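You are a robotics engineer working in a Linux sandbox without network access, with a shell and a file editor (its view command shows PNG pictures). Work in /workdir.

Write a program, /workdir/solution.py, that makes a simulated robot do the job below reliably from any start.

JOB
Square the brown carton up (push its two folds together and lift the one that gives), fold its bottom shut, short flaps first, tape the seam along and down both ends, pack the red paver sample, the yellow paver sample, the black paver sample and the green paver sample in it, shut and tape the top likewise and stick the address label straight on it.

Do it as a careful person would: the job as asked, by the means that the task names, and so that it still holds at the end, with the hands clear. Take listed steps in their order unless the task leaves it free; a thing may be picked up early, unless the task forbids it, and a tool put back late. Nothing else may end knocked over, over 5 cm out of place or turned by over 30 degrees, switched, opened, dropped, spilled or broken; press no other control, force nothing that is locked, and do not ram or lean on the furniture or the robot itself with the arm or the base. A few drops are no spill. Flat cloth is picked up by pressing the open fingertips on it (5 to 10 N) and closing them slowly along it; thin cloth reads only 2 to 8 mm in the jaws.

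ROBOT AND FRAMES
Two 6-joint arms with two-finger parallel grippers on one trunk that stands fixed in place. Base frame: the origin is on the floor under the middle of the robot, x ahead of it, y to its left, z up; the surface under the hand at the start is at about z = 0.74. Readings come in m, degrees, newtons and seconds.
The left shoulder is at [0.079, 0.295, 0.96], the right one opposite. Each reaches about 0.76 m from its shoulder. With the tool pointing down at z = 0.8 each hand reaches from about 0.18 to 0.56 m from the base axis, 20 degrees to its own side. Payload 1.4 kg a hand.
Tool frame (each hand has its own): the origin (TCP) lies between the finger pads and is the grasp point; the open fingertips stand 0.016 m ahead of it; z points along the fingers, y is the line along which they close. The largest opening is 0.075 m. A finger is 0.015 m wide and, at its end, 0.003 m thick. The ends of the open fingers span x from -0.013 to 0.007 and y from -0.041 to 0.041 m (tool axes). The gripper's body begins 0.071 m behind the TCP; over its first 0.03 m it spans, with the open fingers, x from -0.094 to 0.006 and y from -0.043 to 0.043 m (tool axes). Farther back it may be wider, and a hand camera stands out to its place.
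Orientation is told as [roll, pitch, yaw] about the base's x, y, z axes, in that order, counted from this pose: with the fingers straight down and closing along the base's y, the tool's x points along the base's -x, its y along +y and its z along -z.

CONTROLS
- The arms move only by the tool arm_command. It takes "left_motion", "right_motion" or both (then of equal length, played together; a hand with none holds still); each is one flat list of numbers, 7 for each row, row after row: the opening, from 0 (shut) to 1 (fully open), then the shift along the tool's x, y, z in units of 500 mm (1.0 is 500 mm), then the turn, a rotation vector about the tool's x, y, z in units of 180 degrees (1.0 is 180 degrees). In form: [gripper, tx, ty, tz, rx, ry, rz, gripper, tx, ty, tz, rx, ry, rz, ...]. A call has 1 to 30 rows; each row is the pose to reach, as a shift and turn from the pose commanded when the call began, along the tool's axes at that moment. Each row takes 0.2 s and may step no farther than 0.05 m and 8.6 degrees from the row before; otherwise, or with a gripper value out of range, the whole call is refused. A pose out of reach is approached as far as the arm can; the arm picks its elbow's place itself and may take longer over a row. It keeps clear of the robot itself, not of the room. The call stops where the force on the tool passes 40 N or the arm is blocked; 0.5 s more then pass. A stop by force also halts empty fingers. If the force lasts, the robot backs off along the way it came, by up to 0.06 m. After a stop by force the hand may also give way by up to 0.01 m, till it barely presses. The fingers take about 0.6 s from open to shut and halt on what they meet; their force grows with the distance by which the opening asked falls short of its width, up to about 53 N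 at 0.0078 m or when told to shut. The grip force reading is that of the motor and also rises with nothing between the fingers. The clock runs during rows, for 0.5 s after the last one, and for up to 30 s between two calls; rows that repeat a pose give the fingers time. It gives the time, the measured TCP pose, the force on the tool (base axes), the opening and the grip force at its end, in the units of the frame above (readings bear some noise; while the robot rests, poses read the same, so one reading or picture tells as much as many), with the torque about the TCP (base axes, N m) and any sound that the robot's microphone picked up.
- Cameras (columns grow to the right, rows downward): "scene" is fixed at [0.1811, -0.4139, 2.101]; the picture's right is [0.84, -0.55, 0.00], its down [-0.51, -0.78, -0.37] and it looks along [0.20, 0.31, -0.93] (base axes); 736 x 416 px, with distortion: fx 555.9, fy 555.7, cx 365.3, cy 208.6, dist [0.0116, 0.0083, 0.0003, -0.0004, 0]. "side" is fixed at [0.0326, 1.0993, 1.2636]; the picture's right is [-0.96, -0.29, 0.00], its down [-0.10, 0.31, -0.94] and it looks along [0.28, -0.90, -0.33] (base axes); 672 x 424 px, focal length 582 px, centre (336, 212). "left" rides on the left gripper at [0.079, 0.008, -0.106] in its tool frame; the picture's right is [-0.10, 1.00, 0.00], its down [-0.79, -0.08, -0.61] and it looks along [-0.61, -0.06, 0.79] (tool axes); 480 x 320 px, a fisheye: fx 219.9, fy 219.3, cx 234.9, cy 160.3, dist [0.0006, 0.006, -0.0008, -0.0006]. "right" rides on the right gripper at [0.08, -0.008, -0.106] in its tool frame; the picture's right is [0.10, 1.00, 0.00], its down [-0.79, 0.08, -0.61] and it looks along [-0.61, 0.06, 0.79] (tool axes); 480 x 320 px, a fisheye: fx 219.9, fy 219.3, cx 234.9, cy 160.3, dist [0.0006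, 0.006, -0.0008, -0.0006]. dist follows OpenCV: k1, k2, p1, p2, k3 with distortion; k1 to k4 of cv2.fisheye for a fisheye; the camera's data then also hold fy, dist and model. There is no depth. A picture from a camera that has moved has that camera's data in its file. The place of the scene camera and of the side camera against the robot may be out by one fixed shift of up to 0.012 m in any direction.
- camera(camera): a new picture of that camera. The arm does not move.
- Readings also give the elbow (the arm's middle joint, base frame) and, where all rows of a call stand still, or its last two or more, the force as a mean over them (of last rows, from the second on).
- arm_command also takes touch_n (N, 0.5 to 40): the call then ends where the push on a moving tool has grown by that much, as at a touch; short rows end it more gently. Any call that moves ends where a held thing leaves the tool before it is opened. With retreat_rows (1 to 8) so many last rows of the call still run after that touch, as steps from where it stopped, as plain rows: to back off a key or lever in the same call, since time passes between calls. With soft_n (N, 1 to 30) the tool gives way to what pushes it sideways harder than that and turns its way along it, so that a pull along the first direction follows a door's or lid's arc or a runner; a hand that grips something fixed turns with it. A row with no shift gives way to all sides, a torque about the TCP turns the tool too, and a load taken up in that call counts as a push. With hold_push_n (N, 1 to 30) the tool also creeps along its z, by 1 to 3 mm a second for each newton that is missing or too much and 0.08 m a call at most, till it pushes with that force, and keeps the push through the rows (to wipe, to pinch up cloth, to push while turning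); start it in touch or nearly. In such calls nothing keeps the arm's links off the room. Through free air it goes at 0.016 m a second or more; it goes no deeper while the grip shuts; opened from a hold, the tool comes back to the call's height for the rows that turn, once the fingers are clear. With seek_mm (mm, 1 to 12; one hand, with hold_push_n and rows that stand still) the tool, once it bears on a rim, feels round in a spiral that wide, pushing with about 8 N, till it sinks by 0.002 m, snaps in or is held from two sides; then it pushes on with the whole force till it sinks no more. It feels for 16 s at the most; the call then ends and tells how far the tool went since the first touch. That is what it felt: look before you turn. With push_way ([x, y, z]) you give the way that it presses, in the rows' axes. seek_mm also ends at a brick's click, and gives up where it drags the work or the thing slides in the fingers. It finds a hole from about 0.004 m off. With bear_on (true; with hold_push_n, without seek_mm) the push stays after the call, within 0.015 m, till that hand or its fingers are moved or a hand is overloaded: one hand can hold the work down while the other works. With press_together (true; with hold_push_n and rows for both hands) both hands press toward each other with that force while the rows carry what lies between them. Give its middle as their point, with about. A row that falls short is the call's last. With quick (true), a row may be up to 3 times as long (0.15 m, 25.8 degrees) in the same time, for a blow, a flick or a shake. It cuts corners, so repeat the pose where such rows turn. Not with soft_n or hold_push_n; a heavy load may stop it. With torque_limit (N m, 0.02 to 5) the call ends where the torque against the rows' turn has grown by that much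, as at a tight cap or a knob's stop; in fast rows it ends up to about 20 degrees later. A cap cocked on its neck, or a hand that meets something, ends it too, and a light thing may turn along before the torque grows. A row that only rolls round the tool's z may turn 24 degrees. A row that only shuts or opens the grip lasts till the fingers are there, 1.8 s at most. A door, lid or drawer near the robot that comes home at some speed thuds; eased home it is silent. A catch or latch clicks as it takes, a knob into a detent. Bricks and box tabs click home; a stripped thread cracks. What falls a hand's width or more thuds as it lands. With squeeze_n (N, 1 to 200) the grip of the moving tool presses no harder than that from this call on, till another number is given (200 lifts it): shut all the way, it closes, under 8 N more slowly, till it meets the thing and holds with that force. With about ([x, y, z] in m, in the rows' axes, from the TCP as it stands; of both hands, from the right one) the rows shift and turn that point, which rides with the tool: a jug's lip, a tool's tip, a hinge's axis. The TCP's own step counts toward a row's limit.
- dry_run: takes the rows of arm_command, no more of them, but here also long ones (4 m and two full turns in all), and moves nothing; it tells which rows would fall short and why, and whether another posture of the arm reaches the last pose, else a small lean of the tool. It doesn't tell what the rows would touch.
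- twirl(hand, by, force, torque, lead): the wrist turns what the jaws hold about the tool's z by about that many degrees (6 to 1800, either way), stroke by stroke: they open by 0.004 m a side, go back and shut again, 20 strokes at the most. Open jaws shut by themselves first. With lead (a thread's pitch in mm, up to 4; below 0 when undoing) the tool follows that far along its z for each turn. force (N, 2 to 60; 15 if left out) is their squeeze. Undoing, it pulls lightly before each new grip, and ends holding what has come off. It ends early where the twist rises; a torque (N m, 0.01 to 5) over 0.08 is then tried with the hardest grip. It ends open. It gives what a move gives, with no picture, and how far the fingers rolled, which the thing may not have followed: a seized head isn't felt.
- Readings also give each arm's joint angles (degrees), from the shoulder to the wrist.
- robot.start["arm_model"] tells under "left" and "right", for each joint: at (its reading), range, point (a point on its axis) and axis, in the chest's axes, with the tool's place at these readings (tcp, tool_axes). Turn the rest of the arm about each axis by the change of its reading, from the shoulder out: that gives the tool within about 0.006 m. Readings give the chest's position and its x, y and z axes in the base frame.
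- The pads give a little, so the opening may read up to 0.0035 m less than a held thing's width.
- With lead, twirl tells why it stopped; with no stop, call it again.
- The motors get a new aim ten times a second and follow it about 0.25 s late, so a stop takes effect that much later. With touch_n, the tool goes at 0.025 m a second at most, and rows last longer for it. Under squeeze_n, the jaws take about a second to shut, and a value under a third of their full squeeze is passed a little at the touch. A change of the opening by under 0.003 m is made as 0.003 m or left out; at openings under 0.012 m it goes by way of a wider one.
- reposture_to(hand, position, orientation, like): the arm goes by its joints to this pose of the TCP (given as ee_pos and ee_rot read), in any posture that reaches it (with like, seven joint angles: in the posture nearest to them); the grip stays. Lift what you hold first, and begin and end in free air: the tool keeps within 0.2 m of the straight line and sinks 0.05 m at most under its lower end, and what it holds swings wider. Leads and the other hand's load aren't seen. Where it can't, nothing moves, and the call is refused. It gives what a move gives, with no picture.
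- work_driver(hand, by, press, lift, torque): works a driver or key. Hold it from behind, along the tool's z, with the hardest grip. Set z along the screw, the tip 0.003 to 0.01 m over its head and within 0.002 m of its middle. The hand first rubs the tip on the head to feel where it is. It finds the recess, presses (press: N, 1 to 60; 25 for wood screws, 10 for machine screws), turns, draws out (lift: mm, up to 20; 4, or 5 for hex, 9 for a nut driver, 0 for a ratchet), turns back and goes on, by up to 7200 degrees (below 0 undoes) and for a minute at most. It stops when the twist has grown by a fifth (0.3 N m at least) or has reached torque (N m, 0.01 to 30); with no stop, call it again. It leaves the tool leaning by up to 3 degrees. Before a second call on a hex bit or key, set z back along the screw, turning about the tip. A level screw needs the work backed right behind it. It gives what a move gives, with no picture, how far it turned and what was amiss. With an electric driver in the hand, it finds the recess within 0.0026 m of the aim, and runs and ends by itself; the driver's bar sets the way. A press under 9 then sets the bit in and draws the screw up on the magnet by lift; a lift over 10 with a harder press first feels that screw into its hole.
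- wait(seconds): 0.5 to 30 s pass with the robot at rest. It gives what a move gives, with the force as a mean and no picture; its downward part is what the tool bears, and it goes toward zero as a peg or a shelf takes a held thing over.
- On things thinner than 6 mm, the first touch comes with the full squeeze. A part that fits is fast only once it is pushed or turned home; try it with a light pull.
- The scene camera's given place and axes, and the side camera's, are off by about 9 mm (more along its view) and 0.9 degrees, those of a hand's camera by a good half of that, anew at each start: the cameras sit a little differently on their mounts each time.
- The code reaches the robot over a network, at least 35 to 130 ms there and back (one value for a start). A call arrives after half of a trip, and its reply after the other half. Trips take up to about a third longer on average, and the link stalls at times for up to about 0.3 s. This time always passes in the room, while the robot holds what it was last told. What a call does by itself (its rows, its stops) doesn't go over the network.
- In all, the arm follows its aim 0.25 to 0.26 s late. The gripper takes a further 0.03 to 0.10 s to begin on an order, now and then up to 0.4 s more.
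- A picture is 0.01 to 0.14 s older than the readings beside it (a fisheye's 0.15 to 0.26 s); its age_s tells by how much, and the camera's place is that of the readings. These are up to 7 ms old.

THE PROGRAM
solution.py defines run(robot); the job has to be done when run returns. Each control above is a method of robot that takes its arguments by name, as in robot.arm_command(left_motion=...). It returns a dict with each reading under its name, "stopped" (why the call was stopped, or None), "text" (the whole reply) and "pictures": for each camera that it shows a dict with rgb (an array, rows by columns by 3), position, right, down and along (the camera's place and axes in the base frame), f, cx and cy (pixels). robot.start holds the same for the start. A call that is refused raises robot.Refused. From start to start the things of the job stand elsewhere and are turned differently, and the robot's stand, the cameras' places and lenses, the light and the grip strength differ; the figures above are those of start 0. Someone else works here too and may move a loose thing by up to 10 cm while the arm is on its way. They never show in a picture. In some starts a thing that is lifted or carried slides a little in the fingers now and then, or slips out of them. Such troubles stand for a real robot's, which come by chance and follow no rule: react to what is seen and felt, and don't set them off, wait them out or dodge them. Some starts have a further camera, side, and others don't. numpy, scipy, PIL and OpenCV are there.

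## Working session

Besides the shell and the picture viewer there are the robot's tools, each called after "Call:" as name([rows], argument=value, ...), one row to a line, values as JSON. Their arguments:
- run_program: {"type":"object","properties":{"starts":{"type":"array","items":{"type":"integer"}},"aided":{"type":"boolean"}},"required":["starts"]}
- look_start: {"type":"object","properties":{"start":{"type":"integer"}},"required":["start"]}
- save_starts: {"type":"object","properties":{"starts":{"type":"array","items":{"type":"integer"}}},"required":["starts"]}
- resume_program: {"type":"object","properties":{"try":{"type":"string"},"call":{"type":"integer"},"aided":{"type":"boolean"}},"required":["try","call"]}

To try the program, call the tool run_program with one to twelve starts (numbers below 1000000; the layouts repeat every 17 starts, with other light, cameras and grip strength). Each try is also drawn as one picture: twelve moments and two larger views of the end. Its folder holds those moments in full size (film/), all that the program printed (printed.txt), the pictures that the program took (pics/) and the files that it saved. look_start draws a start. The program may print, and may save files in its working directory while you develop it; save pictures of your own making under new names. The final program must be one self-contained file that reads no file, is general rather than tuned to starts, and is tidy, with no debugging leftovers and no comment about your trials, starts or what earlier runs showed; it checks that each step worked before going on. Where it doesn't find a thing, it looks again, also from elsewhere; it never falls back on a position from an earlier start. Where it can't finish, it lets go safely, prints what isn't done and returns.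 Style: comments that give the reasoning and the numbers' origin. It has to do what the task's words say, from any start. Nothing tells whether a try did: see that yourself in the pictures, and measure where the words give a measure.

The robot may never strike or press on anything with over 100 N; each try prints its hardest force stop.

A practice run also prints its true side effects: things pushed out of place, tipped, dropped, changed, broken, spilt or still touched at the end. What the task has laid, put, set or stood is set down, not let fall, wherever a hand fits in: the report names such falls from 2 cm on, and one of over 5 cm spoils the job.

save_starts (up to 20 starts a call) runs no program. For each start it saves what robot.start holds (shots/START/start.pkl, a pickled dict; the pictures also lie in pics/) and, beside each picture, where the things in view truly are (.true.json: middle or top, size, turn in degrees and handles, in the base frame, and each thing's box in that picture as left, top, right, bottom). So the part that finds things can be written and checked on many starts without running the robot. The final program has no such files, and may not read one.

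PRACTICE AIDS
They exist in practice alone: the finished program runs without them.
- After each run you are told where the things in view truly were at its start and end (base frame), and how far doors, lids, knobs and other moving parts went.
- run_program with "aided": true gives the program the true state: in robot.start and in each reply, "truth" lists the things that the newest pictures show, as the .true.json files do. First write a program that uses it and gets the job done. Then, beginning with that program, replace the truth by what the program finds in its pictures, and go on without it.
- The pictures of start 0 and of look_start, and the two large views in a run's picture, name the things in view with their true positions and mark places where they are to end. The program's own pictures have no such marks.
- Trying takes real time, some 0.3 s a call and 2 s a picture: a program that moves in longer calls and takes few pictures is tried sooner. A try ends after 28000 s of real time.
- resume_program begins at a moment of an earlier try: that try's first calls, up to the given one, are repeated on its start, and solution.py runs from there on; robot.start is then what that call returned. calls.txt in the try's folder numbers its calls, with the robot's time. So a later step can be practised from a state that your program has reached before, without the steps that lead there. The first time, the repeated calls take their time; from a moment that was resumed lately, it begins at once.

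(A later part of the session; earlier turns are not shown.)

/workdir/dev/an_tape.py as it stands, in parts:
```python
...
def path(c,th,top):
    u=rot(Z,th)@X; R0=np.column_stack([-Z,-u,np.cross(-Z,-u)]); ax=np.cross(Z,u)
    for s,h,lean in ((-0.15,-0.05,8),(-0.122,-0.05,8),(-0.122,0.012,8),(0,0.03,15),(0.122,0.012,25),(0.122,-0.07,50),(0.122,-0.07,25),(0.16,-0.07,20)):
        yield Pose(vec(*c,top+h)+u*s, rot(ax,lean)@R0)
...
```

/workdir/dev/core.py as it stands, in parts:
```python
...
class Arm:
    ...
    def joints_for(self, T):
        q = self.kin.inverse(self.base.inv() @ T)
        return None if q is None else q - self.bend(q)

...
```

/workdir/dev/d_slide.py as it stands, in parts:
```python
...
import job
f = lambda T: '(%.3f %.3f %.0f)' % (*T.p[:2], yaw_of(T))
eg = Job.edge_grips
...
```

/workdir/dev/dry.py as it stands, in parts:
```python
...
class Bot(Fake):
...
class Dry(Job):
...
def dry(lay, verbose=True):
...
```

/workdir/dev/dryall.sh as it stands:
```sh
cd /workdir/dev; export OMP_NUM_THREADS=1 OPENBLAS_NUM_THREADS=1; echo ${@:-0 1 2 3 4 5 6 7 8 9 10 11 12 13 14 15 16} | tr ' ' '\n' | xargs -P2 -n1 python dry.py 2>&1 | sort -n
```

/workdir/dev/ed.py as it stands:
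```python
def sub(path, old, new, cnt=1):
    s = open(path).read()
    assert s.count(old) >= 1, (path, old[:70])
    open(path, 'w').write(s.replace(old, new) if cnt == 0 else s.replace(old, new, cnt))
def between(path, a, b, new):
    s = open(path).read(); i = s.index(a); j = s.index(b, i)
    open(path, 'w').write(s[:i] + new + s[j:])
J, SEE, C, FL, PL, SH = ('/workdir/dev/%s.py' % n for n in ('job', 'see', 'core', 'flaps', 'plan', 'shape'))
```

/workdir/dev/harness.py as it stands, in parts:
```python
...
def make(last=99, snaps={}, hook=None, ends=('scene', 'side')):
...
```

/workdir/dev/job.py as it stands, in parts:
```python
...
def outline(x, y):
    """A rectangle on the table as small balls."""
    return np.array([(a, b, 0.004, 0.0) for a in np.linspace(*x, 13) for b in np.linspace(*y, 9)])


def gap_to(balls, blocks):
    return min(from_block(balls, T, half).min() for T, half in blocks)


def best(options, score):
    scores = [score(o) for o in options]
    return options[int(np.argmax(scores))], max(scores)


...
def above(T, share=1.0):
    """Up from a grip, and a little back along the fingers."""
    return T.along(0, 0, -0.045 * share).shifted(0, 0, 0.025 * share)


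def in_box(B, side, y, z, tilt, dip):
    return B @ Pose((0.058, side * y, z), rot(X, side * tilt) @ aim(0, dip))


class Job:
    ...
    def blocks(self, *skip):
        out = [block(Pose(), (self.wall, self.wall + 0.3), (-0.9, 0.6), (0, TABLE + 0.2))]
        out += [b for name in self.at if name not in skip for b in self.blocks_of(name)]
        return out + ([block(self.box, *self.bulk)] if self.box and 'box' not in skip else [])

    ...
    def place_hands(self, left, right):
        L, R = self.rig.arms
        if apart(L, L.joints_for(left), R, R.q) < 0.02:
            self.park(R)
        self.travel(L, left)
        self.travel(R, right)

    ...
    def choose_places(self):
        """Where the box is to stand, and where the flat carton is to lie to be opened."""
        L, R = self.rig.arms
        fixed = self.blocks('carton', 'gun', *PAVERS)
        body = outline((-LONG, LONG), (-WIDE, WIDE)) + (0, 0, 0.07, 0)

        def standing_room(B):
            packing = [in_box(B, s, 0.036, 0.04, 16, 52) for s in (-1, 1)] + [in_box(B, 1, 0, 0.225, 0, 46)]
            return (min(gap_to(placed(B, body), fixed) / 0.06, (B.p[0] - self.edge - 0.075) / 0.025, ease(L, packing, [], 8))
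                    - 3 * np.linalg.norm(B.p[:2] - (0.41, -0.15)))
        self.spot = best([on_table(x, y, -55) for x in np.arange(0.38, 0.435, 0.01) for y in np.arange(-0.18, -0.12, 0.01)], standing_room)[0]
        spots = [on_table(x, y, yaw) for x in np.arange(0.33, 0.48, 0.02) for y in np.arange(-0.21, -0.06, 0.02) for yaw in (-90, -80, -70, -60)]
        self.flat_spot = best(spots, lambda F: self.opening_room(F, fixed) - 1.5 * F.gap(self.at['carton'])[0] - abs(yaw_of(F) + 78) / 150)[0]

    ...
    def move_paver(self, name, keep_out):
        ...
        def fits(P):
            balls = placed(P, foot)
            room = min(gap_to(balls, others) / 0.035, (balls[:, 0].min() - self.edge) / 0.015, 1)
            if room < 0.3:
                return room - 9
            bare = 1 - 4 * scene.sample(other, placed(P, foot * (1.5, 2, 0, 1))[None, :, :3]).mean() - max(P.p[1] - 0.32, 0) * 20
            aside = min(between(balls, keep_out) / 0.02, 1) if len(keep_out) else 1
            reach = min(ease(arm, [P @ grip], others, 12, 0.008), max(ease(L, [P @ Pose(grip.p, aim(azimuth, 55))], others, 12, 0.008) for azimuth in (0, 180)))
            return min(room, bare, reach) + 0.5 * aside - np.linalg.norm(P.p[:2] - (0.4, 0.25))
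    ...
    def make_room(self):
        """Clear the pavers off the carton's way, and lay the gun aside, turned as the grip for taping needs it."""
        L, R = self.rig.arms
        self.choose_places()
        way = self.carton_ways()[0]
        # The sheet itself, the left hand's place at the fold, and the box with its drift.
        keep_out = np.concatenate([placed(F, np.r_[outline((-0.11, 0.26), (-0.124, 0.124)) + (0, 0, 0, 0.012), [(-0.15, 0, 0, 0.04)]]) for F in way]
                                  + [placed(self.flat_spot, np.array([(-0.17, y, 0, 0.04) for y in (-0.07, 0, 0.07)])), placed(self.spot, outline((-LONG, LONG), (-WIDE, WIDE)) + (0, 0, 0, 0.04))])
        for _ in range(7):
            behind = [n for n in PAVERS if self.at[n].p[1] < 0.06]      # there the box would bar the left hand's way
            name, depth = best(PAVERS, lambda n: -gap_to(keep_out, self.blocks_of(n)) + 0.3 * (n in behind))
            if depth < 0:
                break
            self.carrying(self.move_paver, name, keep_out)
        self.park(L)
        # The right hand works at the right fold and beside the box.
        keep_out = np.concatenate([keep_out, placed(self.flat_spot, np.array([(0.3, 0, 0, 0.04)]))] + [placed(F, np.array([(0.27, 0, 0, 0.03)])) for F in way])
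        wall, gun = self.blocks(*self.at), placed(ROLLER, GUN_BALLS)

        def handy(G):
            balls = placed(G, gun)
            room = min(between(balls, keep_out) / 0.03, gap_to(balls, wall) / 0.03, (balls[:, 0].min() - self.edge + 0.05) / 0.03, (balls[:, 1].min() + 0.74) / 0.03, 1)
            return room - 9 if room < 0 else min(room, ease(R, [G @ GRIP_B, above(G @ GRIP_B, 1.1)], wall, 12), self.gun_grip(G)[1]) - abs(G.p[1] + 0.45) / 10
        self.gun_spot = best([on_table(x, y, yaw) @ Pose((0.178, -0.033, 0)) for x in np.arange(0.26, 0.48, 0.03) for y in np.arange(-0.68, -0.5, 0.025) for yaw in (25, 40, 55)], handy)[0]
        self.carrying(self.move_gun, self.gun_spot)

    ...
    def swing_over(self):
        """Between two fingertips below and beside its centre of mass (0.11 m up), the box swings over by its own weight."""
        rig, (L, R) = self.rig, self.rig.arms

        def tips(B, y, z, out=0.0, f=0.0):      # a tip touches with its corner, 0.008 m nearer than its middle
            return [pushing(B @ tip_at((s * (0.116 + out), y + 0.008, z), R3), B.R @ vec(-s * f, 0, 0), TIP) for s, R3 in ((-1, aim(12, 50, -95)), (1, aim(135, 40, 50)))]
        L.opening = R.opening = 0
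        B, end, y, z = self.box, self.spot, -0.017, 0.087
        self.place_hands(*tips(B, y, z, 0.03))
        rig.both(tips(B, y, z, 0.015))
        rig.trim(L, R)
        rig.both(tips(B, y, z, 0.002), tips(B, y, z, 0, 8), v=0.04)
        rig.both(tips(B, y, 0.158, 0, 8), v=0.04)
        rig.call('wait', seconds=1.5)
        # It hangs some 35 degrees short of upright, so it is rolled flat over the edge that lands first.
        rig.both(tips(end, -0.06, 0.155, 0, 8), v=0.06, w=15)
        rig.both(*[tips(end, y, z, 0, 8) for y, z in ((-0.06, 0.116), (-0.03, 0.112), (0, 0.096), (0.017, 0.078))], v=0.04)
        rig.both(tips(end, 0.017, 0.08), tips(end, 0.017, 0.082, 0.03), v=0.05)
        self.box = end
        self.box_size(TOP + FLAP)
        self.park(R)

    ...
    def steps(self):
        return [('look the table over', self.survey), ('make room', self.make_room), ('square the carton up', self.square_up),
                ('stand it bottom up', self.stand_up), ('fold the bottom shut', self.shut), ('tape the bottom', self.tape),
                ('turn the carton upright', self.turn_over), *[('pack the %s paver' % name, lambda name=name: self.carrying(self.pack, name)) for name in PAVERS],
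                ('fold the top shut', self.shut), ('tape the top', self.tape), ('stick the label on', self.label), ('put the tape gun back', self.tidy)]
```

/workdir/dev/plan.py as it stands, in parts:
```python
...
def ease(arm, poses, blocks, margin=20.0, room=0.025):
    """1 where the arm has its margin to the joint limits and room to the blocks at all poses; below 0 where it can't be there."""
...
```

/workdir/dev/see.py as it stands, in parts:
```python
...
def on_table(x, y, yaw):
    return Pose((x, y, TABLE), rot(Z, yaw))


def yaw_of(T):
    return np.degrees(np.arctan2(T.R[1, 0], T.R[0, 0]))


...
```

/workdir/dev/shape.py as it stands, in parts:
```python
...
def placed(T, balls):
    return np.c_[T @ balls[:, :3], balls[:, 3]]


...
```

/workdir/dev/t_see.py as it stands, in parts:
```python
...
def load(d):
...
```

```bash
cd /workdir/dev; sed -n '871,880p' job.py; grep -n "LOW\|HIGH" kin.py | head -5; cat > d_pack.py <<'EOF'
from dry import *
bot = Bot(pickle.load(open('/workdir/shots/9/start.pkl', 'rb'))); j = Dry(bot); L, R = j.rig.arms
def m(T):
    q = L.joints_for(T)
    if q is None: return 'none'
    r = np.minimum(q - L.kin.LOW, L.kin.HIGH - q); r[2] = min(r[2], q[2] - 22)
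    return '%3d(j%d)' % (r.min(), r.argmin() + 1)
for x, y, yaw in ((0.39, -0.14, -55), (0.40, -0.14, -55), (0.40, -0.12, -55), (0.42, -0.13, -55), (0.41, -0.11, -55), (0.40, -0.14, -60), (0.40, -0.14, -50)):
  B = on_table(x, y, yaw); print(x, y, yaw)
  for dip in (48, 52, 56):
    print('  ', dip, [m(in_box(B, s, yy, z, t, dip)) for s in (1, -1) for yy, z, t in ((0.005, 0.135, 3), (0.036, 0.111, 16), (0.036, 0.071, 16), (0.036, 0.036, 16))], m(in_box(B, 1, 0, 0.225, 0, 46)), m(in_box(B, 1, 0, 0.17, 0, 50)))
EOF
python d_pack.py
```

```text
        self.travel(L, at(0, 0.225, 0, 46))
        self.see_box(ALL_UP)
        rig.go(L, at(0, 0.215, 0, 46), v=0.08)
        rig.trim(L)
        rig.go(L, at(0, 0.17, 0, 50), at(0.005, 0.135, 3), at(0.036, low + 0.04, 16), v=0.08)
        rig.trim(L)
        rig.go(L, at(0.036, low, 16), v=0.05)
        self.release(L, 0.7)
        del self.at[name]
        rig.go(L, at(0.03, low + 0.04, 16), at(0.005, 0.135, 3), at(0, 0.17, 0, 50), at(0, 0.225, 0, 46), v=0.1)
87:    LOW = vec(-148, -88, 2, -88, 2, -118)
88:    HIGH = vec(173, 118, 175, 88, 178, 118)
149:        return np.minimum(np.minimum(q - self.LOW, self.HIGH - q).min(-1), 0.6 * (q[..., 2] - 22))
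0.39 -0.14 -55
   48 [' 37(j3)', ' 41(j3)', ' 44(j3)', ' 46(j3)', ' 36(j3)', ' 41(j3)', ' 44(j3)', ' 45(j3)']  21(j3)  24(j3)
   52 [' 26(j3)', ' 32(j3)', ' 36(j3)', ' 38(j3)', ' 26(j3)', ' 31(j3)', ' 35(j3)', ' 37(j3)']  21(j3)  24(j3)
   56 [' 10(j3)', ' 20(j3)', ' 25(j3)', ' 28(j3)', '  9(j3)', ' 18(j3)', ' 24(j3)', ' 27(j3)']  21(j3)  24(j3)
0.4 -0.14 -55
   48 [' 33(j3)', ' 38(j3)', ' 41(j3)', ' 43(j3)', ' 33(j3)', ' 37(j3)', ' 41(j3)', ' 42(j3)']  16(j3)  19(j3)
   52 [' 21(j3)', ' 28(j3)', ' 32(j3)', ' 34(j3)', ' 21(j3)', ' 27(j3)', ' 31(j3)', ' 33(j3)']  16(j3)  19(j3)
   56 ['  0(j3)', ' 14(j3)', ' 21(j3)', ' 24(j3)', ' -2(j3)', ' 11(j3)', ' 19(j3)', ' 22(j3)']  16(j3)  19(j3)
0.4 -0.12 -55
   48 [' 42(j3)', ' 46(j3)', ' 49(j3)', ' 50(j3)', ' 41(j3)', ' 45(j3)', ' 48(j3)', ' 49(j3)']  28(j3)  31(j3)
   52 [' 32(j3)', ' 38(j3)', ' 42(j3)', ' 43(j3)', ' 32(j3)', ' 36(j3)', ' 40(j3)', ' 42(j3)']  28(j3)  31(j3)
   56 [' 20(j3)', ' 28(j3)', ' 32(j3)', ' 35(j3)', ' 19(j3)', ' 25(j3)', ' 30(j3)', ' 33(j3)']  28(j3)  31(j3)
0.42 -0.13 -55
   48 [' 30(j3)', ' 36(j3)', ' 39(j3)', ' 40(j3)', ' 30(j3)', ' 34(j3)', ' 38(j3)', ' 39(j3)']  11(j3)  15(j3)
   52 [' 17(j3)', ' 25(j3)', ' 30(j3)', ' 32(j3)', ' 16(j3)', ' 23(j3)', ' 28(j3)', ' 30(j3)']  11(j3)  15(j3)
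   56 ['none', '  9(j3)', ' 17(j3)', ' 20(j3)', 'none', '  3(j3)', ' 13(j3)', ' 17(j3)']  11(j3)  15(j3)
0.41 -0.11 -55
   48 [' 42(j3)', ' 47(j3)', ' 50(j3)', ' 51(j3)', ' 42(j3)', ' 45(j3)', ' 48(j3)', ' 50(j3)']  29(j3)  31(j3)
   52 [' 33(j3)', ' 39(j3)', ' 42(j3)', ' 44(j3)', ' 32(j3)', ' 37(j3)', ' 40(j3)', ' 42(j3)']  29(j3)  31(j3)
   56 [' 21(j3)', ' 29(j3)', ' 33(j3)', ' 36(j3)', ' 20(j3)', ' 26(j3)', ' 31(j3)', ' 33(j3)']  29(j3)  31(j3)
0.4 -0.14 -60
   48 [' 33(j3)', ' 39(j3)', ' 42(j3)', ' 43(j3)', ' 32(j3)', ' 36(j3)', ' 40(j3)', ' 41(j3)']  15(j3)  19(j3)
   52 [' 22(j3)', ' 29(j3)', ' 33(j3)', ' 35(j3)', ' 20(j3)', ' 25(j3)', ' 30(j3)', ' 32(j3)']  15(j3)  19(j3)
   56 ['  0(j3)', ' 16(j3)', ' 22(j3)', ' 25(j3)', ' -8(j3)', '  9(j3)', ' 17(j3)', ' 20(j3)']  15(j3)  19(j3)
0.4 -0.14 -50
   48 [' 33(j3)', ' 37(j3)', ' 41(j3)', ' 42(j3)', ' 33(j3)', ' 38(j3)', ' 41(j3)', ' 43(j3)']  16(j3)  19(j3)
   52 [' 21(j3)', ' 27(j3)', ' 31(j3)', ' 33(j3)', ' 21(j3)', ' 28(j3)', ' 32(j3)', ' 34(j3)']  16(j3)  19(j3)
   56 [' -2(j3)', ' 12(j3)', ' 19(j3)', ' 22(j3)', '  0(j3)', ' 14(j3)', ' 21(j3)', ' 24(j3)']  16(j3)  19(j3)
```

```bash
cd /workdir/dev; cat > e1.py <<'EOF'
from ed import *
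between(J, "        L, R = self.rig.arms\n        fixed = self.blocks('carton', 'gun', *PAVERS)\n        body", "        spots = [on_table(x, y, yaw) for x in np.arange(0.33", """        fixed = self.blocks('carton', 'gun', *PAVERS)
        body = outline((-LONG, LONG), (-WIDE, WIDE)) + (0, 0, 0.07, 0)

        def standing_near(x, y):
            spots = [on_table(x + dx, y + dy, -55) for dx in np.arange(-0.01, 0.021, 0.005) for dy in np.arange(-0.03, 0.011, 0.01)]
            return best(spots, lambda B: min(gap_to(placed(B, body), fixed) / 0.06, (B.p[0] - self.edge - 0.075) / 0.025, 1) - 3 * np.linalg.norm(B.p[:2] - (x, y)))[0]
        self.spot, self.upright_spot = standing_near(0.405, -0.145), standing_near(0.41, -0.115)
""")
sub(J, """placed(self.spot, outline((-LONG, LONG), (-WIDE, WIDE)) + (0, 0, 0, 0.04))])""", """*(placed(B, outline((-LONG, LONG), (-WIDE, WIDE)) + (0, 0, 0, 0.04)) for B in (self.spot, self.upright_spot))])""")
sub(J, "B, end, y, z = self.box, self.spot, -0.017, 0.087", "B, end, y, z = self.box, self.upright_spot, -0.017, 0.087")
sub(J, "at(0.005, 0.135, 3)", "at(0.005, 0.135, 3, 52)", 0)
EOF
python e1.py; bash dryall.sh | cut -c1-330
```

```text
0 (0.41 -0.14 -55) (0.45 -0.17 -80) (0.54 -0.54 40) t 704 cpu 36 puts 5 nudges 0 slides 3 take:286fix=0 tape:800fix=8 tape:802fix=4 tape:806fix=4 
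1 (0.41 -0.14 -55) (0.45 -0.19 -70) (0.53 -0.58 25) t 699 cpu 32 puts 5 nudges 0 slides 3 slide_carton:511fix=9 take:278fix=6 tape:800fix=8 tape:802fix=4 tape:806fix=4 
2 (0.41 -0.14 -55) (0.45 -0.17 -80) (0.54 -0.54 40) t 794 cpu 38 puts 8 nudges 4 slides 3 take:278fix=6 nudge:363fix=-2 tape:800fix=8 tape:802fix=4 tape:806fix=4 
3 (0.41 -0.14 -55) (0.45 -0.19 -80) (0.50 -0.58 25) t 753 cpu 48 puts 6 nudges 0 slides 9 place_hands:196l=9 tape:800fix=8 tape:802fix=4 tape:806fix=4 
4 (0.41 -0.14 -55) (0.45 -0.09 -70) (0.42 -0.45 55) t 718 cpu 32 puts 6 nudges 0 slides 3 tape:800fix=8 tape:802fix=4 tape:806fix=4 
5 (0.41 -0.14 -55) (0.45 -0.11 -80) (0.42 -0.45 55) t 730 cpu 35 puts 7 nudges 0 slides 3 put:305fix=-10 put:303fix=-16 put:307fix=-20 make_room:417fix=3 take:278fix=8 take:281fix=8 take:286fix=8 take:271fix=9 tape:800fix=8 tape:802fix=4 tape:806fix=4 
6 (0.42 -0.14 -55) (0.47 -0.15 -80) (0.54 -0.54 40) t 674 cpu 23 puts 4 nudges 0 slides 3 tape:802fix=6 tape:806fix=5 
7 (0.41 -0.14 -55) (0.45 -0.13 -80) (0.48 -0.52 40) t 727 cpu 34 puts 7 nudges 0 slides 3 take:275fix=7 take:278fix=5 take:281fix=9 take:286fix=7 tape:800fix=8 tape:802fix=4 tape:806fix=4 
8 (0.41 -0.14 -55) (0.47 -0.09 -80) (0.57 -0.45 55) t 744 cpu 35 puts 7 nudges 2 slides 3 nudge:363l=8 tape:800fix=8 tape:802fix=4 tape:806fix=4 
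9 (0.41 -0.14 -55) (0.45 -0.09 -70) (0.42 -0.45 55) t 697 cpu 35 puts 5 nudges 0 slides 3 slide_carton:511l=9 slide_carton:512l=9 take:278fix=6 tape:800fix=8 tape:802fix=4 tape:806fix=4 
10 (0.41 -0.14 -55) (0.43 -0.21 -70) (0.44 -0.61 25) t 739 cpu 37 puts 6 nudges 0 slides 6 take:278fix=6 put:303fix=-6 put:305fix=-1 put:307fix=-9 tape:800fix=8 tape:802fix=4 tape:806fix=4 
11 (0.41 -0.14 -55) (0.47 -0.13 -80) (0.45 -0.48 55) t 675 cpu 27 puts 4 nudges 0 slides 3 tape:800fix=8 tape:802fix=4 tape:806fix=4 
12 (0.42 -0.14 -55) (0.47 -0.09 -80) (0.57 -0.45 55) t 715 cpu 31 puts 6 nudges 0 slides 3 tape:806fix=8 
13 (0.41 -0.14 -55) (0.45 -0.09 -70) (0.42 -0.45 55) t 737 cpu 40 puts 7 nudges 0 slides 3 slide_carton:511l=9 slide_carton:512l=9 tape:800fix=8 tape:802fix=4 tape:806fix=4 
14 (0.41 -0.14 -55) (0.47 -0.19 -80) (0.59 -0.61 25) t 745 cpu 33 puts 6 nudges 4 slides 3 tape:800fix=8 tape:802fix=4 tape:806fix=4 
15 (0.41 -0.14 -55) (0.43 -0.21 -70) (0.47 -0.61 25) t 774 cpu 49 puts 7 nudges 0 slides 6 take:278fix=7 tape:800fix=8 tape:802fix=4 tape:806fix=4 label:906l=9 
16 (0.41 -0.14 -55) (0.43 -0.21 -70) (0.53 -0.61 25) t 747 cpu 43 puts 7 nudges 0 slides 3 tape:800fix=8 tape:802fix=4 tape:806fix=4 
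```

```bash
cd /workdir/dev; cat > e1.py <<'EOF'
from ed import *
sub(J, "reach = min(ease(arm, [P @ grip], others, 12, 0.008),", "reach = min(ease(arm, [P @ grip, above(P @ grip, 1.1)], others, 12, 0.008),")
EOF
python e1.py; cat > d_room.py <<'EOF'
from dry import *
f = lambda T: '(%.3f %.3f %.0f)' % (*T.p[:2], yaw_of(T))
put = Job.put
def spy(j, arm, place):
    name, grip = j.held[arm]
    print(' put', arm.side, name, f(j.came_from), '->', f(place), 'dip', np.degrees(np.arcsin(-grip.R[2, 2])).round(), 'ease', round(ease(arm, [place @ grip, above(place @ grip, 1.1)], j.blocks(), 12, 0.008), 2), 'edge', j.edge)
    put(j, arm, place)
Dry.put = spy
Dry.steps = lambda j: Job.steps(j)[:2]
for l in sys.argv[1:]: dry(int(l))
EOF
python d_room.py 5 10 2 1
```

```text
 put left green (0.242 0.015 -64) -> (0.360 0.320 -35) dip 90.0 ease -0.31 edge 0.17200000000000004
 put left red (0.373 0.096 0) -> (0.580 0.100 35) dip 46.0 ease -0.31 edge 0.17200000000000004
 put right gun (0.560 -0.502 -5) -> (0.419 -0.453 55) dip 85.0 ease 0.94 edge 0.17200000000000004
5 (0.41 -0.14 -55) (0.45 -0.11 -80) (0.42 -0.45 55) t 66 cpu 10 puts 3 nudges 0 slides 0 put:305fix=8 
 put left black (0.427 0.085 110) -> (0.520 0.280 145) dip 46.0 ease -0.31 edge 0.18000000000000005
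 put right gun (0.567 -0.579 -13) -> (0.435 -0.610 25) dip 85.0 ease 1.0 edge 0.18000000000000005
10 (0.41 -0.14 -55) (0.43 -0.21 -70) (0.44 -0.61 25) t 47 cpu 5 puts 2 nudges 0 slides 0 take:278fix=6 
 put right black (0.614 -0.033 -146) -> (0.560 0.080 -145) dip 46.0 ease -0.31 edge 0.27200000000000013
 put left yellow (0.356 0.071 1) -> (0.400 0.300 0) dip 60.0 ease -0.31 edge 0.27200000000000013
 put right gun (0.656 -0.530 -3) -> (0.538 -0.541 40) dip 85.0 ease 1.0 edge 0.27200000000000013
2 (0.41 -0.14 -55) (0.45 -0.17 -80) (0.54 -0.54 40) t 72 cpu 6 puts 3 nudges 0 slides 0  
 put left red (0.415 0.079 162) -> (0.380 0.280 145) dip 46.0 ease -0.31 edge 0.27200000000000013
 put right gun (0.632 -0.602 10) -> (0.525 -0.585 25) dip 85.0 ease 1.0 edge 0.27200000000000013
1 (0.41 -0.14 -55) (0.45 -0.19 -70) (0.53 -0.58 25) t 46 cpu 5 puts 2 nudges 0 slides 0  
```

```bash
cd /workdir; cp dev/job.py dev/job_v3.py; cat > solution.py <<'EOF'
import sys; sys.path.insert(0, '/workdir/dev')
import harness
run = harness.make(last=99, snaps={}, ends=('scene',))
EOF
```

```text
(no output)
```

Call:
run_program(starts=[68,69,70,71,73,74,76,78,81,82,83,84], aided=true)

```text
start 68: the program ran to its end; ended at 267 s after 167 calls; force stops 8, the hardest at 40 N; side effects: none; picture: runs/077_start68/film.png
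truly, at the start (base frame, m): brown carton middle [0.521, -0.101, 0.742], turned -109.0 degrees; paver sample middle [0.324, 0.241, 0.757], turned -135.0 degrees; brown carton inside top [0.481, -0.087, 0.818], turned -109.0 degrees; paver sample middle [0.338, -0.013, 0.757], turned 6.0 degrees; paver sample middle [0.487, 0.12, 0.757], turned -85.0 degrees; paver sample middle [0.443, 0.233, 0.757], turned 75.0 degrees; address label middle [0.58, 0.12, 0.815], turned -90.0 degrees; brown carton front bottom flap middle [0.439, -0.073, 0.742], turned to 0.0 degrees (shut 90.0, open 0.0); brown carton left bottom flap middle [0.454, -0.041, 0.748], turned to 0.0 degrees (shut 90.0, open 0.0); brown carton back bottom flap middle [0.392, -0.215, 0.751], turned to 0.0 degrees (shut 90.0, open 0.0); brown carton right bottom flap middle [0.384, -0.25, 0.744], turned to -0.0 degrees (shut 90.0, open 0.0); brown carton left wall middle [0.532, -0.068, 0.748], turned to 2.0 degrees (shut 90.0, open 0.0); brown carton back wall middle [0.473, -0.243, 0.751], turned to 178.0 degrees (shut 90.0, open 0.0); label feeder middle [0.606, 0.12, 0.777], turned -90.0 degrees; brown carton left top flap middle [0.611, -0.094, 0.748], turned to 0.0 degrees (shut 90.0, open 0.0); brown carton front top flap middle [0.603, -0.128, 0.742], turned to 0.0 degrees (shut 90.0, open 0.0)
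truly, at the end (base frame, m): brown carton middle [0.473, -0.158, 0.742], turned -88.0 degrees; paver sample middle [0.324, 0.241, 0.757], turned -135.0 degrees; brown carton inside top [0.431, -0.159, 0.818], turned -88.0 degrees; paver sample middle [0.362, 0.321, 0.757], turned 56.0 degrees; paver sample middle [0.487, 0.12, 0.757], turned -85.0 degrees; paver sample middle [0.443, 0.233, 0.757], turned 75.0 degrees; address label middle [0.58, 0.12, 0.815], turned -90.0 degrees; brown carton left wall middle [0.471, -0.122, 0.748], turned to 2.0 degrees (shut 90.0, open 0.0); brown carton right wall middle [0.479, -0.343, 0.744], turned to 2.0 degrees (shut 90.0, open 0.0); brown carton left bottom flap middle [0.389, -0.125, 0.748], turned to 0.0 degrees (shut 90.0, open 0.0); brown carton right bottom flap middle [0.397, -0.345, 0.744], turned to -0.0 degrees (shut 90.0, open 0.0); brown carton back wall middle [0.478, -0.307, 0.751], turned to 178.0 degrees (shut 90.0, open 0.0); brown carton front bottom flap middle [0.386, -0.161, 0.742], turned to 0.0 degrees (shut 90.0, open 0.0); brown carton left top flap middle [0.554, -0.12, 0.748], turned to 0.0 degrees (shut 90.0, open 0.0); brown carton back bottom flap middle [0.392, -0.311, 0.751], turned to -0.8 degrees (shut 90.0, open 0.0); brown carton back top flap middle [0.564, -0.304, 0.751], turned to 0.5 degrees (shut 90.0, open 0.0)
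truly, parts that move: brown carton front bottom flap turns from 90 (shut) to 0 (open) degrees: 0 at the start, -0.1 to 0 on the way, 0 at the end; brown carton left bottom flap turns from 90 (shut) to 0 (open) degrees: 0 at the start, 0 to 0 on the way, 0 at the end; brown carton back bottom flap turns from 90 (shut) to 0 (open) degrees: 0 at the start, -0.8 to 0 on the way, -0.8 at the end; brown carton right bottom flap turns from 90 (shut) to 0 (open) degrees: -0 at the start, -0 to -0 on the way, -0 at the end; brown carton left wall turns from 90 (shut) to 0 (open) degrees: 2 at the start, 2 to 2 on the way, 2 at the end; brown carton back wall turns from 90 (shut) to 0 (open) degrees: 178 at the start, 178 to 178 on the way, 178 at the end; brown carton left top flap turns from 90 (shut) to 0 (open) degrees: 0 at the start, 0 to 0 on the way, 0 at the end; brown carton front top flap turns from 90 (shut) to 0 (open) degrees: 0 at the start, 0 to 0.2 on the way, 0.2 at the end
FAILED 2 square the carton up ['square_up:577', 'pop:531', 'slide_carton:515'] Failed('cannot slide the flat carton into reach')

start 69: the program ran to its end; ended at 407 s after 226 calls; force stops 1, the hardest at 40 N; side effects: none; picture: runs/077_start69/film.png
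truly, at the start (base frame, m): brown carton middle [0.46, -0.175, 0.742], turned -90.0 degrees; paver sample middle [0.415, 0.079, 0.757], turned 72.0 degrees; brown carton inside top [0.418, -0.175, 0.818], turned -90.0 degrees; paver sample middle [0.339, 0.185, 0.757], turned -156.0 degrees; paver sample middle [0.434, 0.185, 0.757], turned 142.0 degrees; paver sample middle [0.539, 0.182, 0.757], turned -102.0 degrees; address label middle [0.58, 0.07, 0.815], turned -90.0 degrees; brown carton left bottom flap middle [0.378, -0.14, 0.748], turned to 0.0 degrees (shut 90.0, open 0.0); brown carton front bottom flap middle [0.374, -0.175, 0.742], turned to 0.0 degrees (shut 90.0, open 0.0); brown carton left wall middle [0.46, -0.14, 0.748], turned to 2.0 degrees (shut 90.0, open 0.0); brown carton back bottom flap middle [0.374, -0.325, 0.751], turned to 0.0 degrees (shut 90.0, open 0.0); brown carton left top flap middle [0.542, -0.14, 0.748], turned to 0.0 degrees (shut 90.0, open 0.0); brown carton right bottom flap middle [0.378, -0.36, 0.744], turned to -0.0 degrees (shut 90.0, open 0.0); brown carton back wall middle [0.46, -0.325, 0.751], turned to 178.0 degrees (shut 90.0, open 0.0); brown carton front top flap middle [0.546, -0.175, 0.742], turned to 0.0 degrees (shut 90.0, open 0.0)
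truly, at the end (base frame, m): brown carton middle [0.36, -0.123, 0.864], turned -55.0 degrees; paver sample middle [0.38, 0.281, 0.757], turned 56.0 degrees; brown carton inside top [0.422, -0.078, 0.906], turned -55.0 degrees; paver sample middle [0.339, 0.185, 0.757], turned -156.0 degrees; paver sample middle [0.434, 0.185, 0.757], turned 142.0 degrees; paver sample middle [0.539, 0.182, 0.757], turned -102.0 degrees; address label middle [0.58, 0.07, 0.815], turned -90.0 degrees; brown carton left bottom flap middle [0.38, -0.019, 0.912], turned to 84.6 degrees (shut 90.0, open 0.0); brown carton front bottom flap middle [0.372, -0.114, 0.947], turned to 23.4 degrees (shut 90.0, open 0.0); brown carton right bottom flap middle [0.466, -0.139, 0.914], turned to 81.3 degrees (shut 90.0, open 0.0); brown carton right wall middle [0.488, -0.17, 0.864], turned to 89.2 degrees (shut 90.0, open 0.0); brown carton front top flap middle [0.359, -0.123, 0.778], turned to -0.9 degrees (shut 90.0, open 0.0); brown carton left wall middle [0.358, 0.012, 0.864], turned to 89.2 degrees (shut 90.0, open 0.0); brown carton right top flap middle [0.488, -0.17, 0.782], turned to -0.1 degrees (shut 90.0, open 0.0); brown carton back bottom flap middle [0.49, -0.032, 0.95], turned to -7.0 degrees (shut 90.0, open 0.0); brown carton back wall middle [0.486, -0.035, 0.864], turned to 90.8 degrees (shut 90.0, open 0.0)
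truly, parts that move: brown carton left bottom flap turns from 90 (shut) to 0 (open) degrees: 0 at the start, 0 to 116.1 on the way, 84.6 at the end; brown carton front bottom flap turns from 90 (shut) to 0 (open) degrees: 0 at the start, -1.1 to 59.6 on the way, 23.4 at the end; brown carton left wall turns from 90 (shut) to 0 (open) degrees: 2 at the start, 2 to 135 on the way, 89.2 at the end; brown carton back bottom flap turns from 90 (shut) to 0 (open) degrees: 0 at the start, -22.3 to 0.6 on the way, -7 at the end; brown carton left top flap turns from 90 (shut) to 0 (open) degrees: 0 at the start, -1 to 3.4 on the way, -0.9 at the end; brown carton right bottom flap turns from 90 (shut) to 0 (open) degrees: -0 at the start, -0.1 to 116.2 on the way, 81.3 at the end; brown carton back wall turns from 90 (shut) to 0 (open) degrees: 178 at the start, 45 to 178 on the way, 90.8 at the end; brown carton front top flap turns from 90 (shut) to 0 (open) degrees: 0 at the start, -2.5 to 1.3 on the way, -0.9 at the end
FAILED 5 fold the bottom shut long ['fold_long_flaps:736'] Failed('the near flap does not go down')

start 70: the program ran to its end; ended at 344 s after 185 calls; force stops 0; side effects: sample carton left bottom is still touched; sample carton front bottom is still touched; picture: runs/077_start70/film.png
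truly, at the start (base frame, m): brown carton middle [0.395, -0.164, 0.742], turned -66.0 degrees; paver sample middle [0.368, 0.21, 0.757], turned 87.0 degrees; brown carton inside top [0.357, -0.181, 0.818], turned -66.0 degrees; paver sample middle [0.356, 0.071, 0.757], turned -89.0 degrees; paver sample middle [0.614, -0.033, 0.757], turned 124.0 degrees; paver sample middle [0.486, 0.204, 0.757], turned 22.0 degrees; address label middle [0.583, 0.218, 0.815], turned -95.0 degrees; brown carton left wall middle [0.381, -0.132, 0.748], turned to 2.0 degrees (shut 90.0, open 0.0); brown carton left bottom flap middle [0.306, -0.165, 0.748], turned to 0.0 degrees (shut 90.0, open 0.0); brown carton front bottom flap middle [0.317, -0.199, 0.742], turned to 0.0 degrees (shut 90.0, open 0.0); brown carton left top flap middle [0.456, -0.098, 0.748], turned to 0.0 degrees (shut 90.0, open 0.0); brown carton front top flap middle [0.474, -0.128, 0.742], turned to 0.0 degrees (shut 90.0, open 0.0); brown carton back wall middle [0.457, -0.3, 0.751], turned to 178.0 degrees (shut 90.0, open 0.0); brown carton back bottom flap middle [0.378, -0.336, 0.751], turned to 0.0 degrees (shut 90.0, open 0.0); brown carton back top flap middle [0.535, -0.265, 0.751], turned to 0.0 degrees (shut 90.0, open 0.0); brown carton right wall middle [0.471, -0.333, 0.744], turned to 2.0 degrees (shut 90.0, open 0.0)
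truly, at the end (base frame, m): brown carton middle [0.34, -0.087, 0.912], turned -58.0 degrees; paver sample middle [0.368, 0.21, 0.757], turned 87.0 degrees; brown carton inside top [0.414, -0.043, 0.929], turned -58.0 degrees; paver sample middle [0.393, 0.301, 0.757], turned -90.0 degrees; paver sample middle [0.559, 0.082, 0.757], turned 125.0 degrees; paver sample middle [0.486, 0.204, 0.757], turned 22.0 degrees; address label middle [0.583, 0.218, 0.815], turned -95.0 degrees; brown carton left bottom flap middle [0.376, 0.02, 0.939], turned to 86.4 degrees (shut 90.0, open 0.0); brown carton front bottom flap middle [0.376, -0.071, 0.987], turned to 22.6 degrees (shut 90.0, open 0.0); brown carton left wall middle [0.343, 0.047, 0.897], turned to 89.6 degrees (shut 90.0, open 0.0); brown carton right wall middle [0.46, -0.142, 0.881], turned to 89.6 degrees (shut 90.0, open 0.0); brown carton right top flap middle [0.436, -0.151, 0.803], turned to -0.0 degrees (shut 90.0, open 0.0); brown carton front top flap middle [0.314, -0.097, 0.831], turned to -1.4 degrees (shut 90.0, open 0.0); brown carton right bottom flap middle [0.455, -0.105, 0.931], turned to 81.9 degrees (shut 90.0, open 0.0); brown carton left top flap middle [0.319, 0.038, 0.819], turned to 0.7 degrees (shut 90.0, open 0.0); brown carton back bottom flap middle [0.491, 0.003, 0.946], turned to -5.4 degrees (shut 90.0, open 0.0)
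truly, parts that move: brown carton left wall turns from 90 (shut) to 0 (open) degrees: 2 at the start, 2 to 135 on the way, 89.6 at the end; brown carton left bottom flap turns from 90 (shut) to 0 (open) degrees: 0 at the start, 0 to 115 on the way, 86.4 at the end; brown carton front bottom flap turns from 90 (shut) to 0 (open) degrees: 0 at the start, -0.7 to 57.2 on the way, 22.6 at the end; brown carton left top flap turns from 90 (shut) to 0 (open) degrees: 0 at the start, 0 to 3.8 on the way, 0.7 at the end; brown carton front top flap turns from 90 (shut) to 0 (open) degrees: 0 at the start, -2.1 to 1.6 on the way, -1.4 at the end; brown carton back wall turns from 90 (shut) to 0 (open) degrees: 178 at the start, 45 to 178 on the way, 90.8 at the end; brown carton back bottom flap turns from 90 (shut) to 0 (open) degrees: 0 at the start, -21.5 to 0.5 on the way, -5.4 at the end; brown carton back top flap turns from 90 (shut) to 0 (open) degrees: 0 at the start, 0 to 1.2 on the way, 0.6 at the end
FAILED 5 fold the bottom shut long ['fold_long_flaps:736'] Failed('the near flap does not go down')

start 71: the program ran to its end; ended at 303 s after 168 calls; force stops 7, the hardest at 40 N; side effects: none; picture: runs/077_start71/film.png
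truly, at the start (base frame, m): brown carton middle [0.377, -0.113, 0.742], turned -6.0 degrees; paver sample middle [0.397, 0.194, 0.757], turned -162.0 degrees; brown carton inside top [0.373, -0.155, 0.818], turned -6.0 degrees; paver sample middle [0.285, 0.099, 0.757], turned -66.0 degrees; paver sample middle [0.301, 0.272, 0.757], turned 157.0 degrees; paver sample middle [0.383, 0.074, 0.757], turned 174.0 degrees; address label middle [0.532, 0.138, 0.815], turned -114.0 degrees; brown carton left wall middle [0.342, -0.109, 0.748], turned to 2.0 degrees (shut 90.0, open 0.0); brown carton left top flap middle [0.351, -0.027, 0.748], turned to 0.0 degrees (shut 90.0, open 0.0); brown carton left bottom flap middle [0.334, -0.191, 0.748], turned to 0.0 degrees (shut 90.0, open 0.0); brown carton front top flap middle [0.386, -0.027, 0.742], turned to 0.0 degrees (shut 90.0, open 0.0); brown carton front bottom flap middle [0.369, -0.199, 0.742], turned to 0.0 degrees (shut 90.0, open 0.0); brown carton back wall middle [0.527, -0.128, 0.751], turned to 178.0 degrees (shut 90.0, open 0.0); brown carton back top flap middle [0.535, -0.042, 0.751], turned to 0.0 degrees (shut 90.0, open 0.0); brown carton back bottom flap middle [0.518, -0.214, 0.751], turned to 0.0 degrees (shut 90.0, open 0.0); label feeder middle [0.556, 0.127, 0.777], turned -114.0 degrees
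truly, at the end (base frame, m): brown carton middle [0.367, -0.217, 0.742], turned -52.0 degrees; paver sample middle [0.397, 0.194, 0.757], turned -162.0 degrees; brown carton inside top [0.334, -0.243, 0.818], turned -52.0 degrees; paver sample middle [0.285, 0.099, 0.757], turned -66.0 degrees; paver sample middle [0.301, 0.272, 0.757], turned 157.0 degrees; paver sample middle [0.424, 0.295, 0.757], turned -91.0 degrees; address label middle [0.532, 0.138, 0.815], turned -114.0 degrees; brown carton left top flap middle [0.411, -0.139, 0.748], turned to 0.0 degrees (shut 90.0, open 0.0); brown carton right wall middle [0.481, -0.363, 0.744], turned to 2.0 degrees (shut 90.0, open 0.0); brown carton left wall middle [0.346, -0.189, 0.748], turned to 2.0 degrees (shut 90.0, open 0.0); brown carton back top flap middle [0.528, -0.282, 0.751], turned to 0.3 degrees (shut 90.0, open 0.0); brown carton back wall middle [0.46, -0.335, 0.751], turned to 178.0 degrees (shut 90.0, open 0.0); brown carton front top flap middle [0.435, -0.164, 0.742], turned to 0.2 degrees (shut 90.0, open 0.0); brown carton right bottom flap middle [0.416, -0.414, 0.744], turned to -0.0 degrees (shut 90.0, open 0.0); brown carton left bottom flap middle [0.281, -0.24, 0.748], turned to 0.3 degrees (shut 90.0, open 0.0); brown carton back bottom flap middle [0.391, -0.388, 0.751], turned to 0.4 degrees (shut 90.0, open 0.0)
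truly, parts that move: brown carton left wall turns from 90 (shut) to 0 (open) degrees: 2 at the start, 2 to 2 on the way, 2 at the end; brown carton left top flap turns from 90 (shut) to 0 (open) degrees: 0 at the start, 0 to 0 on the way, 0 at the end; brown carton left bottom flap turns from 90 (shut) to 0 (open) degrees: 0 at the start, 0 to 0.3 on the way, 0.3 at the end; brown carton front top flap turns from 90 (shut) to 0 (open) degrees: 0 at the start, 0 to 0.2 on the way, 0.2 at the end; brown carton front bottom flap turns from 90 (shut) to 0 (open) degrees: 0 at the start, 0 to 0.1 on the way, 0 at the end; brown carton back wall turns from 90 (shut) to 0 (open) degrees: 178 at the start, 178 to 178 on the way, 178 at the end; brown carton back top flap turns from 90 (shut) to 0 (open) degrees: 0 at the start, 0 to 0.3 on the way, 0.3 at the end; brown carton back bottom flap turns from 90 (shut) to 0 (open) degrees: 0 at the start, -0.2 to 0.4 on the way, 0.4 at the end
FAILED 2 square the carton up ['square_up:577', 'pop:531', 'slide_carton:515'] Failed('cannot slide the flat carton into reach')

start 73: the program ran to its end; ended at 339 s after 187 calls; force stops 0; side effects: sample carton front bottom is still touched; picture: runs/077_start73/film.png
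truly, at the start (base frame, m): brown carton middle [0.495, -0.102, 0.742], turned -78.0 degrees; paver sample middle [0.373, 0.096, 0.757], turned -90.0 degrees; brown carton inside top [0.454, -0.111, 0.818], turned -78.0 degrees; paver sample middle [0.248, 0.319, 0.757], turned 38.0 degrees; paver sample middle [0.344, 0.204, 0.757], turned 92.0 degrees; paver sample middle [0.242, 0.015, 0.757], turned -154.0 degrees; address label middle [0.475, 0.232, 0.815], turned -101.0 degrees; label feeder middle [0.5, 0.227, 0.777], turned -101.0 degrees; brown carton left bottom flap middle [0.407, -0.085, 0.748], turned to 0.0 degrees (shut 90.0, open 0.0); brown carton front bottom flap middle [0.411, -0.12, 0.742], turned to 0.1 degrees (shut 90.0, open 0.0); brown carton left wall middle [0.488, -0.067, 0.748], turned to 2.0 degrees (shut 90.0, open 0.0); brown carton back bottom flap middle [0.443, -0.266, 0.751], turned to 0.0 degrees (shut 90.0, open 0.0); brown carton right bottom flap middle [0.454, -0.3, 0.744], turned to -0.0 degrees (shut 90.0, open 0.0); brown carton left top flap middle [0.568, -0.05, 0.748], turned to 0.0 degrees (shut 90.0, open 0.0); brown carton back wall middle [0.527, -0.248, 0.751], turned to 178.0 degrees (shut 90.0, open 0.0); brown carton front top flap middle [0.58, -0.083, 0.742], turned to 0.0 degrees (shut 90.0, open 0.0)
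truly, at the end (base frame, m): brown carton middle [0.323, -0.117, 0.894], turned -50.0 degrees; paver sample middle [0.381, 0.135, 0.757], turned -92.0 degrees; brown carton inside top [0.387, -0.063, 0.919], turned -50.0 degrees; paver sample middle [0.248, 0.319, 0.757], turned 38.0 degrees; paver sample middle [0.344, 0.204, 0.757], turned 92.0 degrees; address label middle [0.474, 0.235, 0.815], turned -103.0 degrees; brown carton left bottom flap middle [0.341, -0.008, 0.924], turned to 85.9 degrees (shut 90.0, open 0.0); brown carton front bottom flap middle [0.348, -0.096, 0.972], turned to 23.1 degrees (shut 90.0, open 0.0); brown carton right wall middle [0.453, -0.156, 0.878], turned to 88.6 degrees (shut 90.0, open 0.0); brown carton left wall middle [0.31, 0.015, 0.878], turned to 88.6 degrees (shut 90.0, open 0.0); brown carton right top flap middle [0.44, -0.168, 0.797], turned to 0.1 degrees (shut 90.0, open 0.0); brown carton front top flap middle [0.308, -0.13, 0.81], turned to -1.4 degrees (shut 90.0, open 0.0); brown carton right bottom flap middle [0.438, -0.12, 0.927], turned to 79.8 degrees (shut 90.0, open 0.0); brown carton back bottom flap middle [0.457, -0.009, 0.944], turned to -5.9 degrees (shut 90.0, open 0.0); brown carton back wall middle [0.44, -0.024, 0.861], turned to 91.4 degrees (shut 90.0, open 0.0); brown carton left top flap middle [0.296, 0.003, 0.797], turned to 1.0 degrees (shut 90.0, open 0.0)
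truly, parts that move: brown carton left bottom flap turns from 90 (shut) to 0 (open) degrees: 0 at the start, 0 to 110.2 on the way, 85.9 at the end; brown carton front bottom flap turns from 90 (shut) to 0 (open) degrees: 0.1 at the start, -0.5 to 55.1 on the way, 23.1 at the end; brown carton left wall turns from 90 (shut) to 0 (open) degrees: 2 at the start, 2 to 135 on the way, 88.6 at the end; brown carton back bottom flap turns from 90 (shut) to 0 (open) degrees: 0 at the start, -22.3 to 0.2 on the way, -5.9 at the end; brown carton right bottom flap turns from 90 (shut) to 0 (open) degrees: -0 at the start, -0 to 112.7 on the way, 79.8 at the end; brown carton left top flap turns from 90 (shut) to 0 (open) degrees: 0 at the start, 0 to 2 on the way, 1 at the end; brown carton back wall turns from 90 (shut) to 0 (open) degrees: 178 at the start, 45 to 178 on the way, 91.4 at the end; brown carton front top flap turns from 90 (shut) to 0 (open) degrees: 0 at the start, -2.7 to 1.7 on the way, -1.4 at the end
FAILED 5 fold the bottom shut long ['fold_long_flaps:736'] Failed('the near flap does not go down')

start 74: the program ran to its end; ended at 418 s after 227 calls; force stops 2, the hardest at 40 N; side effects: none; picture: runs/077_start74/film.png
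truly, at the start (base frame, m): brown carton middle [0.504, -0.159, 0.742], turned -110.0 degrees; paver sample middle [0.539, 0.232, 0.757], turned 59.0 degrees; brown carton inside top [0.464, -0.144, 0.818], turned -110.0 degrees; paver sample middle [0.411, 0.155, 0.757], turned -96.0 degrees; paver sample middle [0.396, 0.244, 0.757], turned 97.0 degrees; paver sample middle [0.548, 0.123, 0.757], turned 46.0 degrees; address label middle [0.693, 0.14, 0.815], turned -77.0 degrees; brown carton front bottom flap middle [0.423, -0.129, 0.742], turned to 0.0 degrees (shut 90.0, open 0.0); brown carton left bottom flap middle [0.439, -0.097, 0.748], turned to 0.0 degrees (shut 90.0, open 0.0); brown carton back bottom flap middle [0.371, -0.27, 0.751], turned to 0.0 degrees (shut 90.0, open 0.0); brown carton left wall middle [0.516, -0.126, 0.748], turned to 2.0 degrees (shut 90.0, open 0.0); brown carton right bottom flap middle [0.362, -0.304, 0.744], turned to -0.0 degrees (shut 90.0, open 0.0); brown carton back wall middle [0.452, -0.3, 0.751], turned to 178.0 degrees (shut 90.0, open 0.0); brown carton left top flap middle [0.593, -0.155, 0.748], turned to 0.0 degrees (shut 90.0, open 0.0); brown carton front top flap middle [0.585, -0.189, 0.742], turned to 0.0 degrees (shut 90.0, open 0.0); brown carton back top flap middle [0.533, -0.329, 0.751], turned to 0.0 degrees (shut 90.0, open 0.0)
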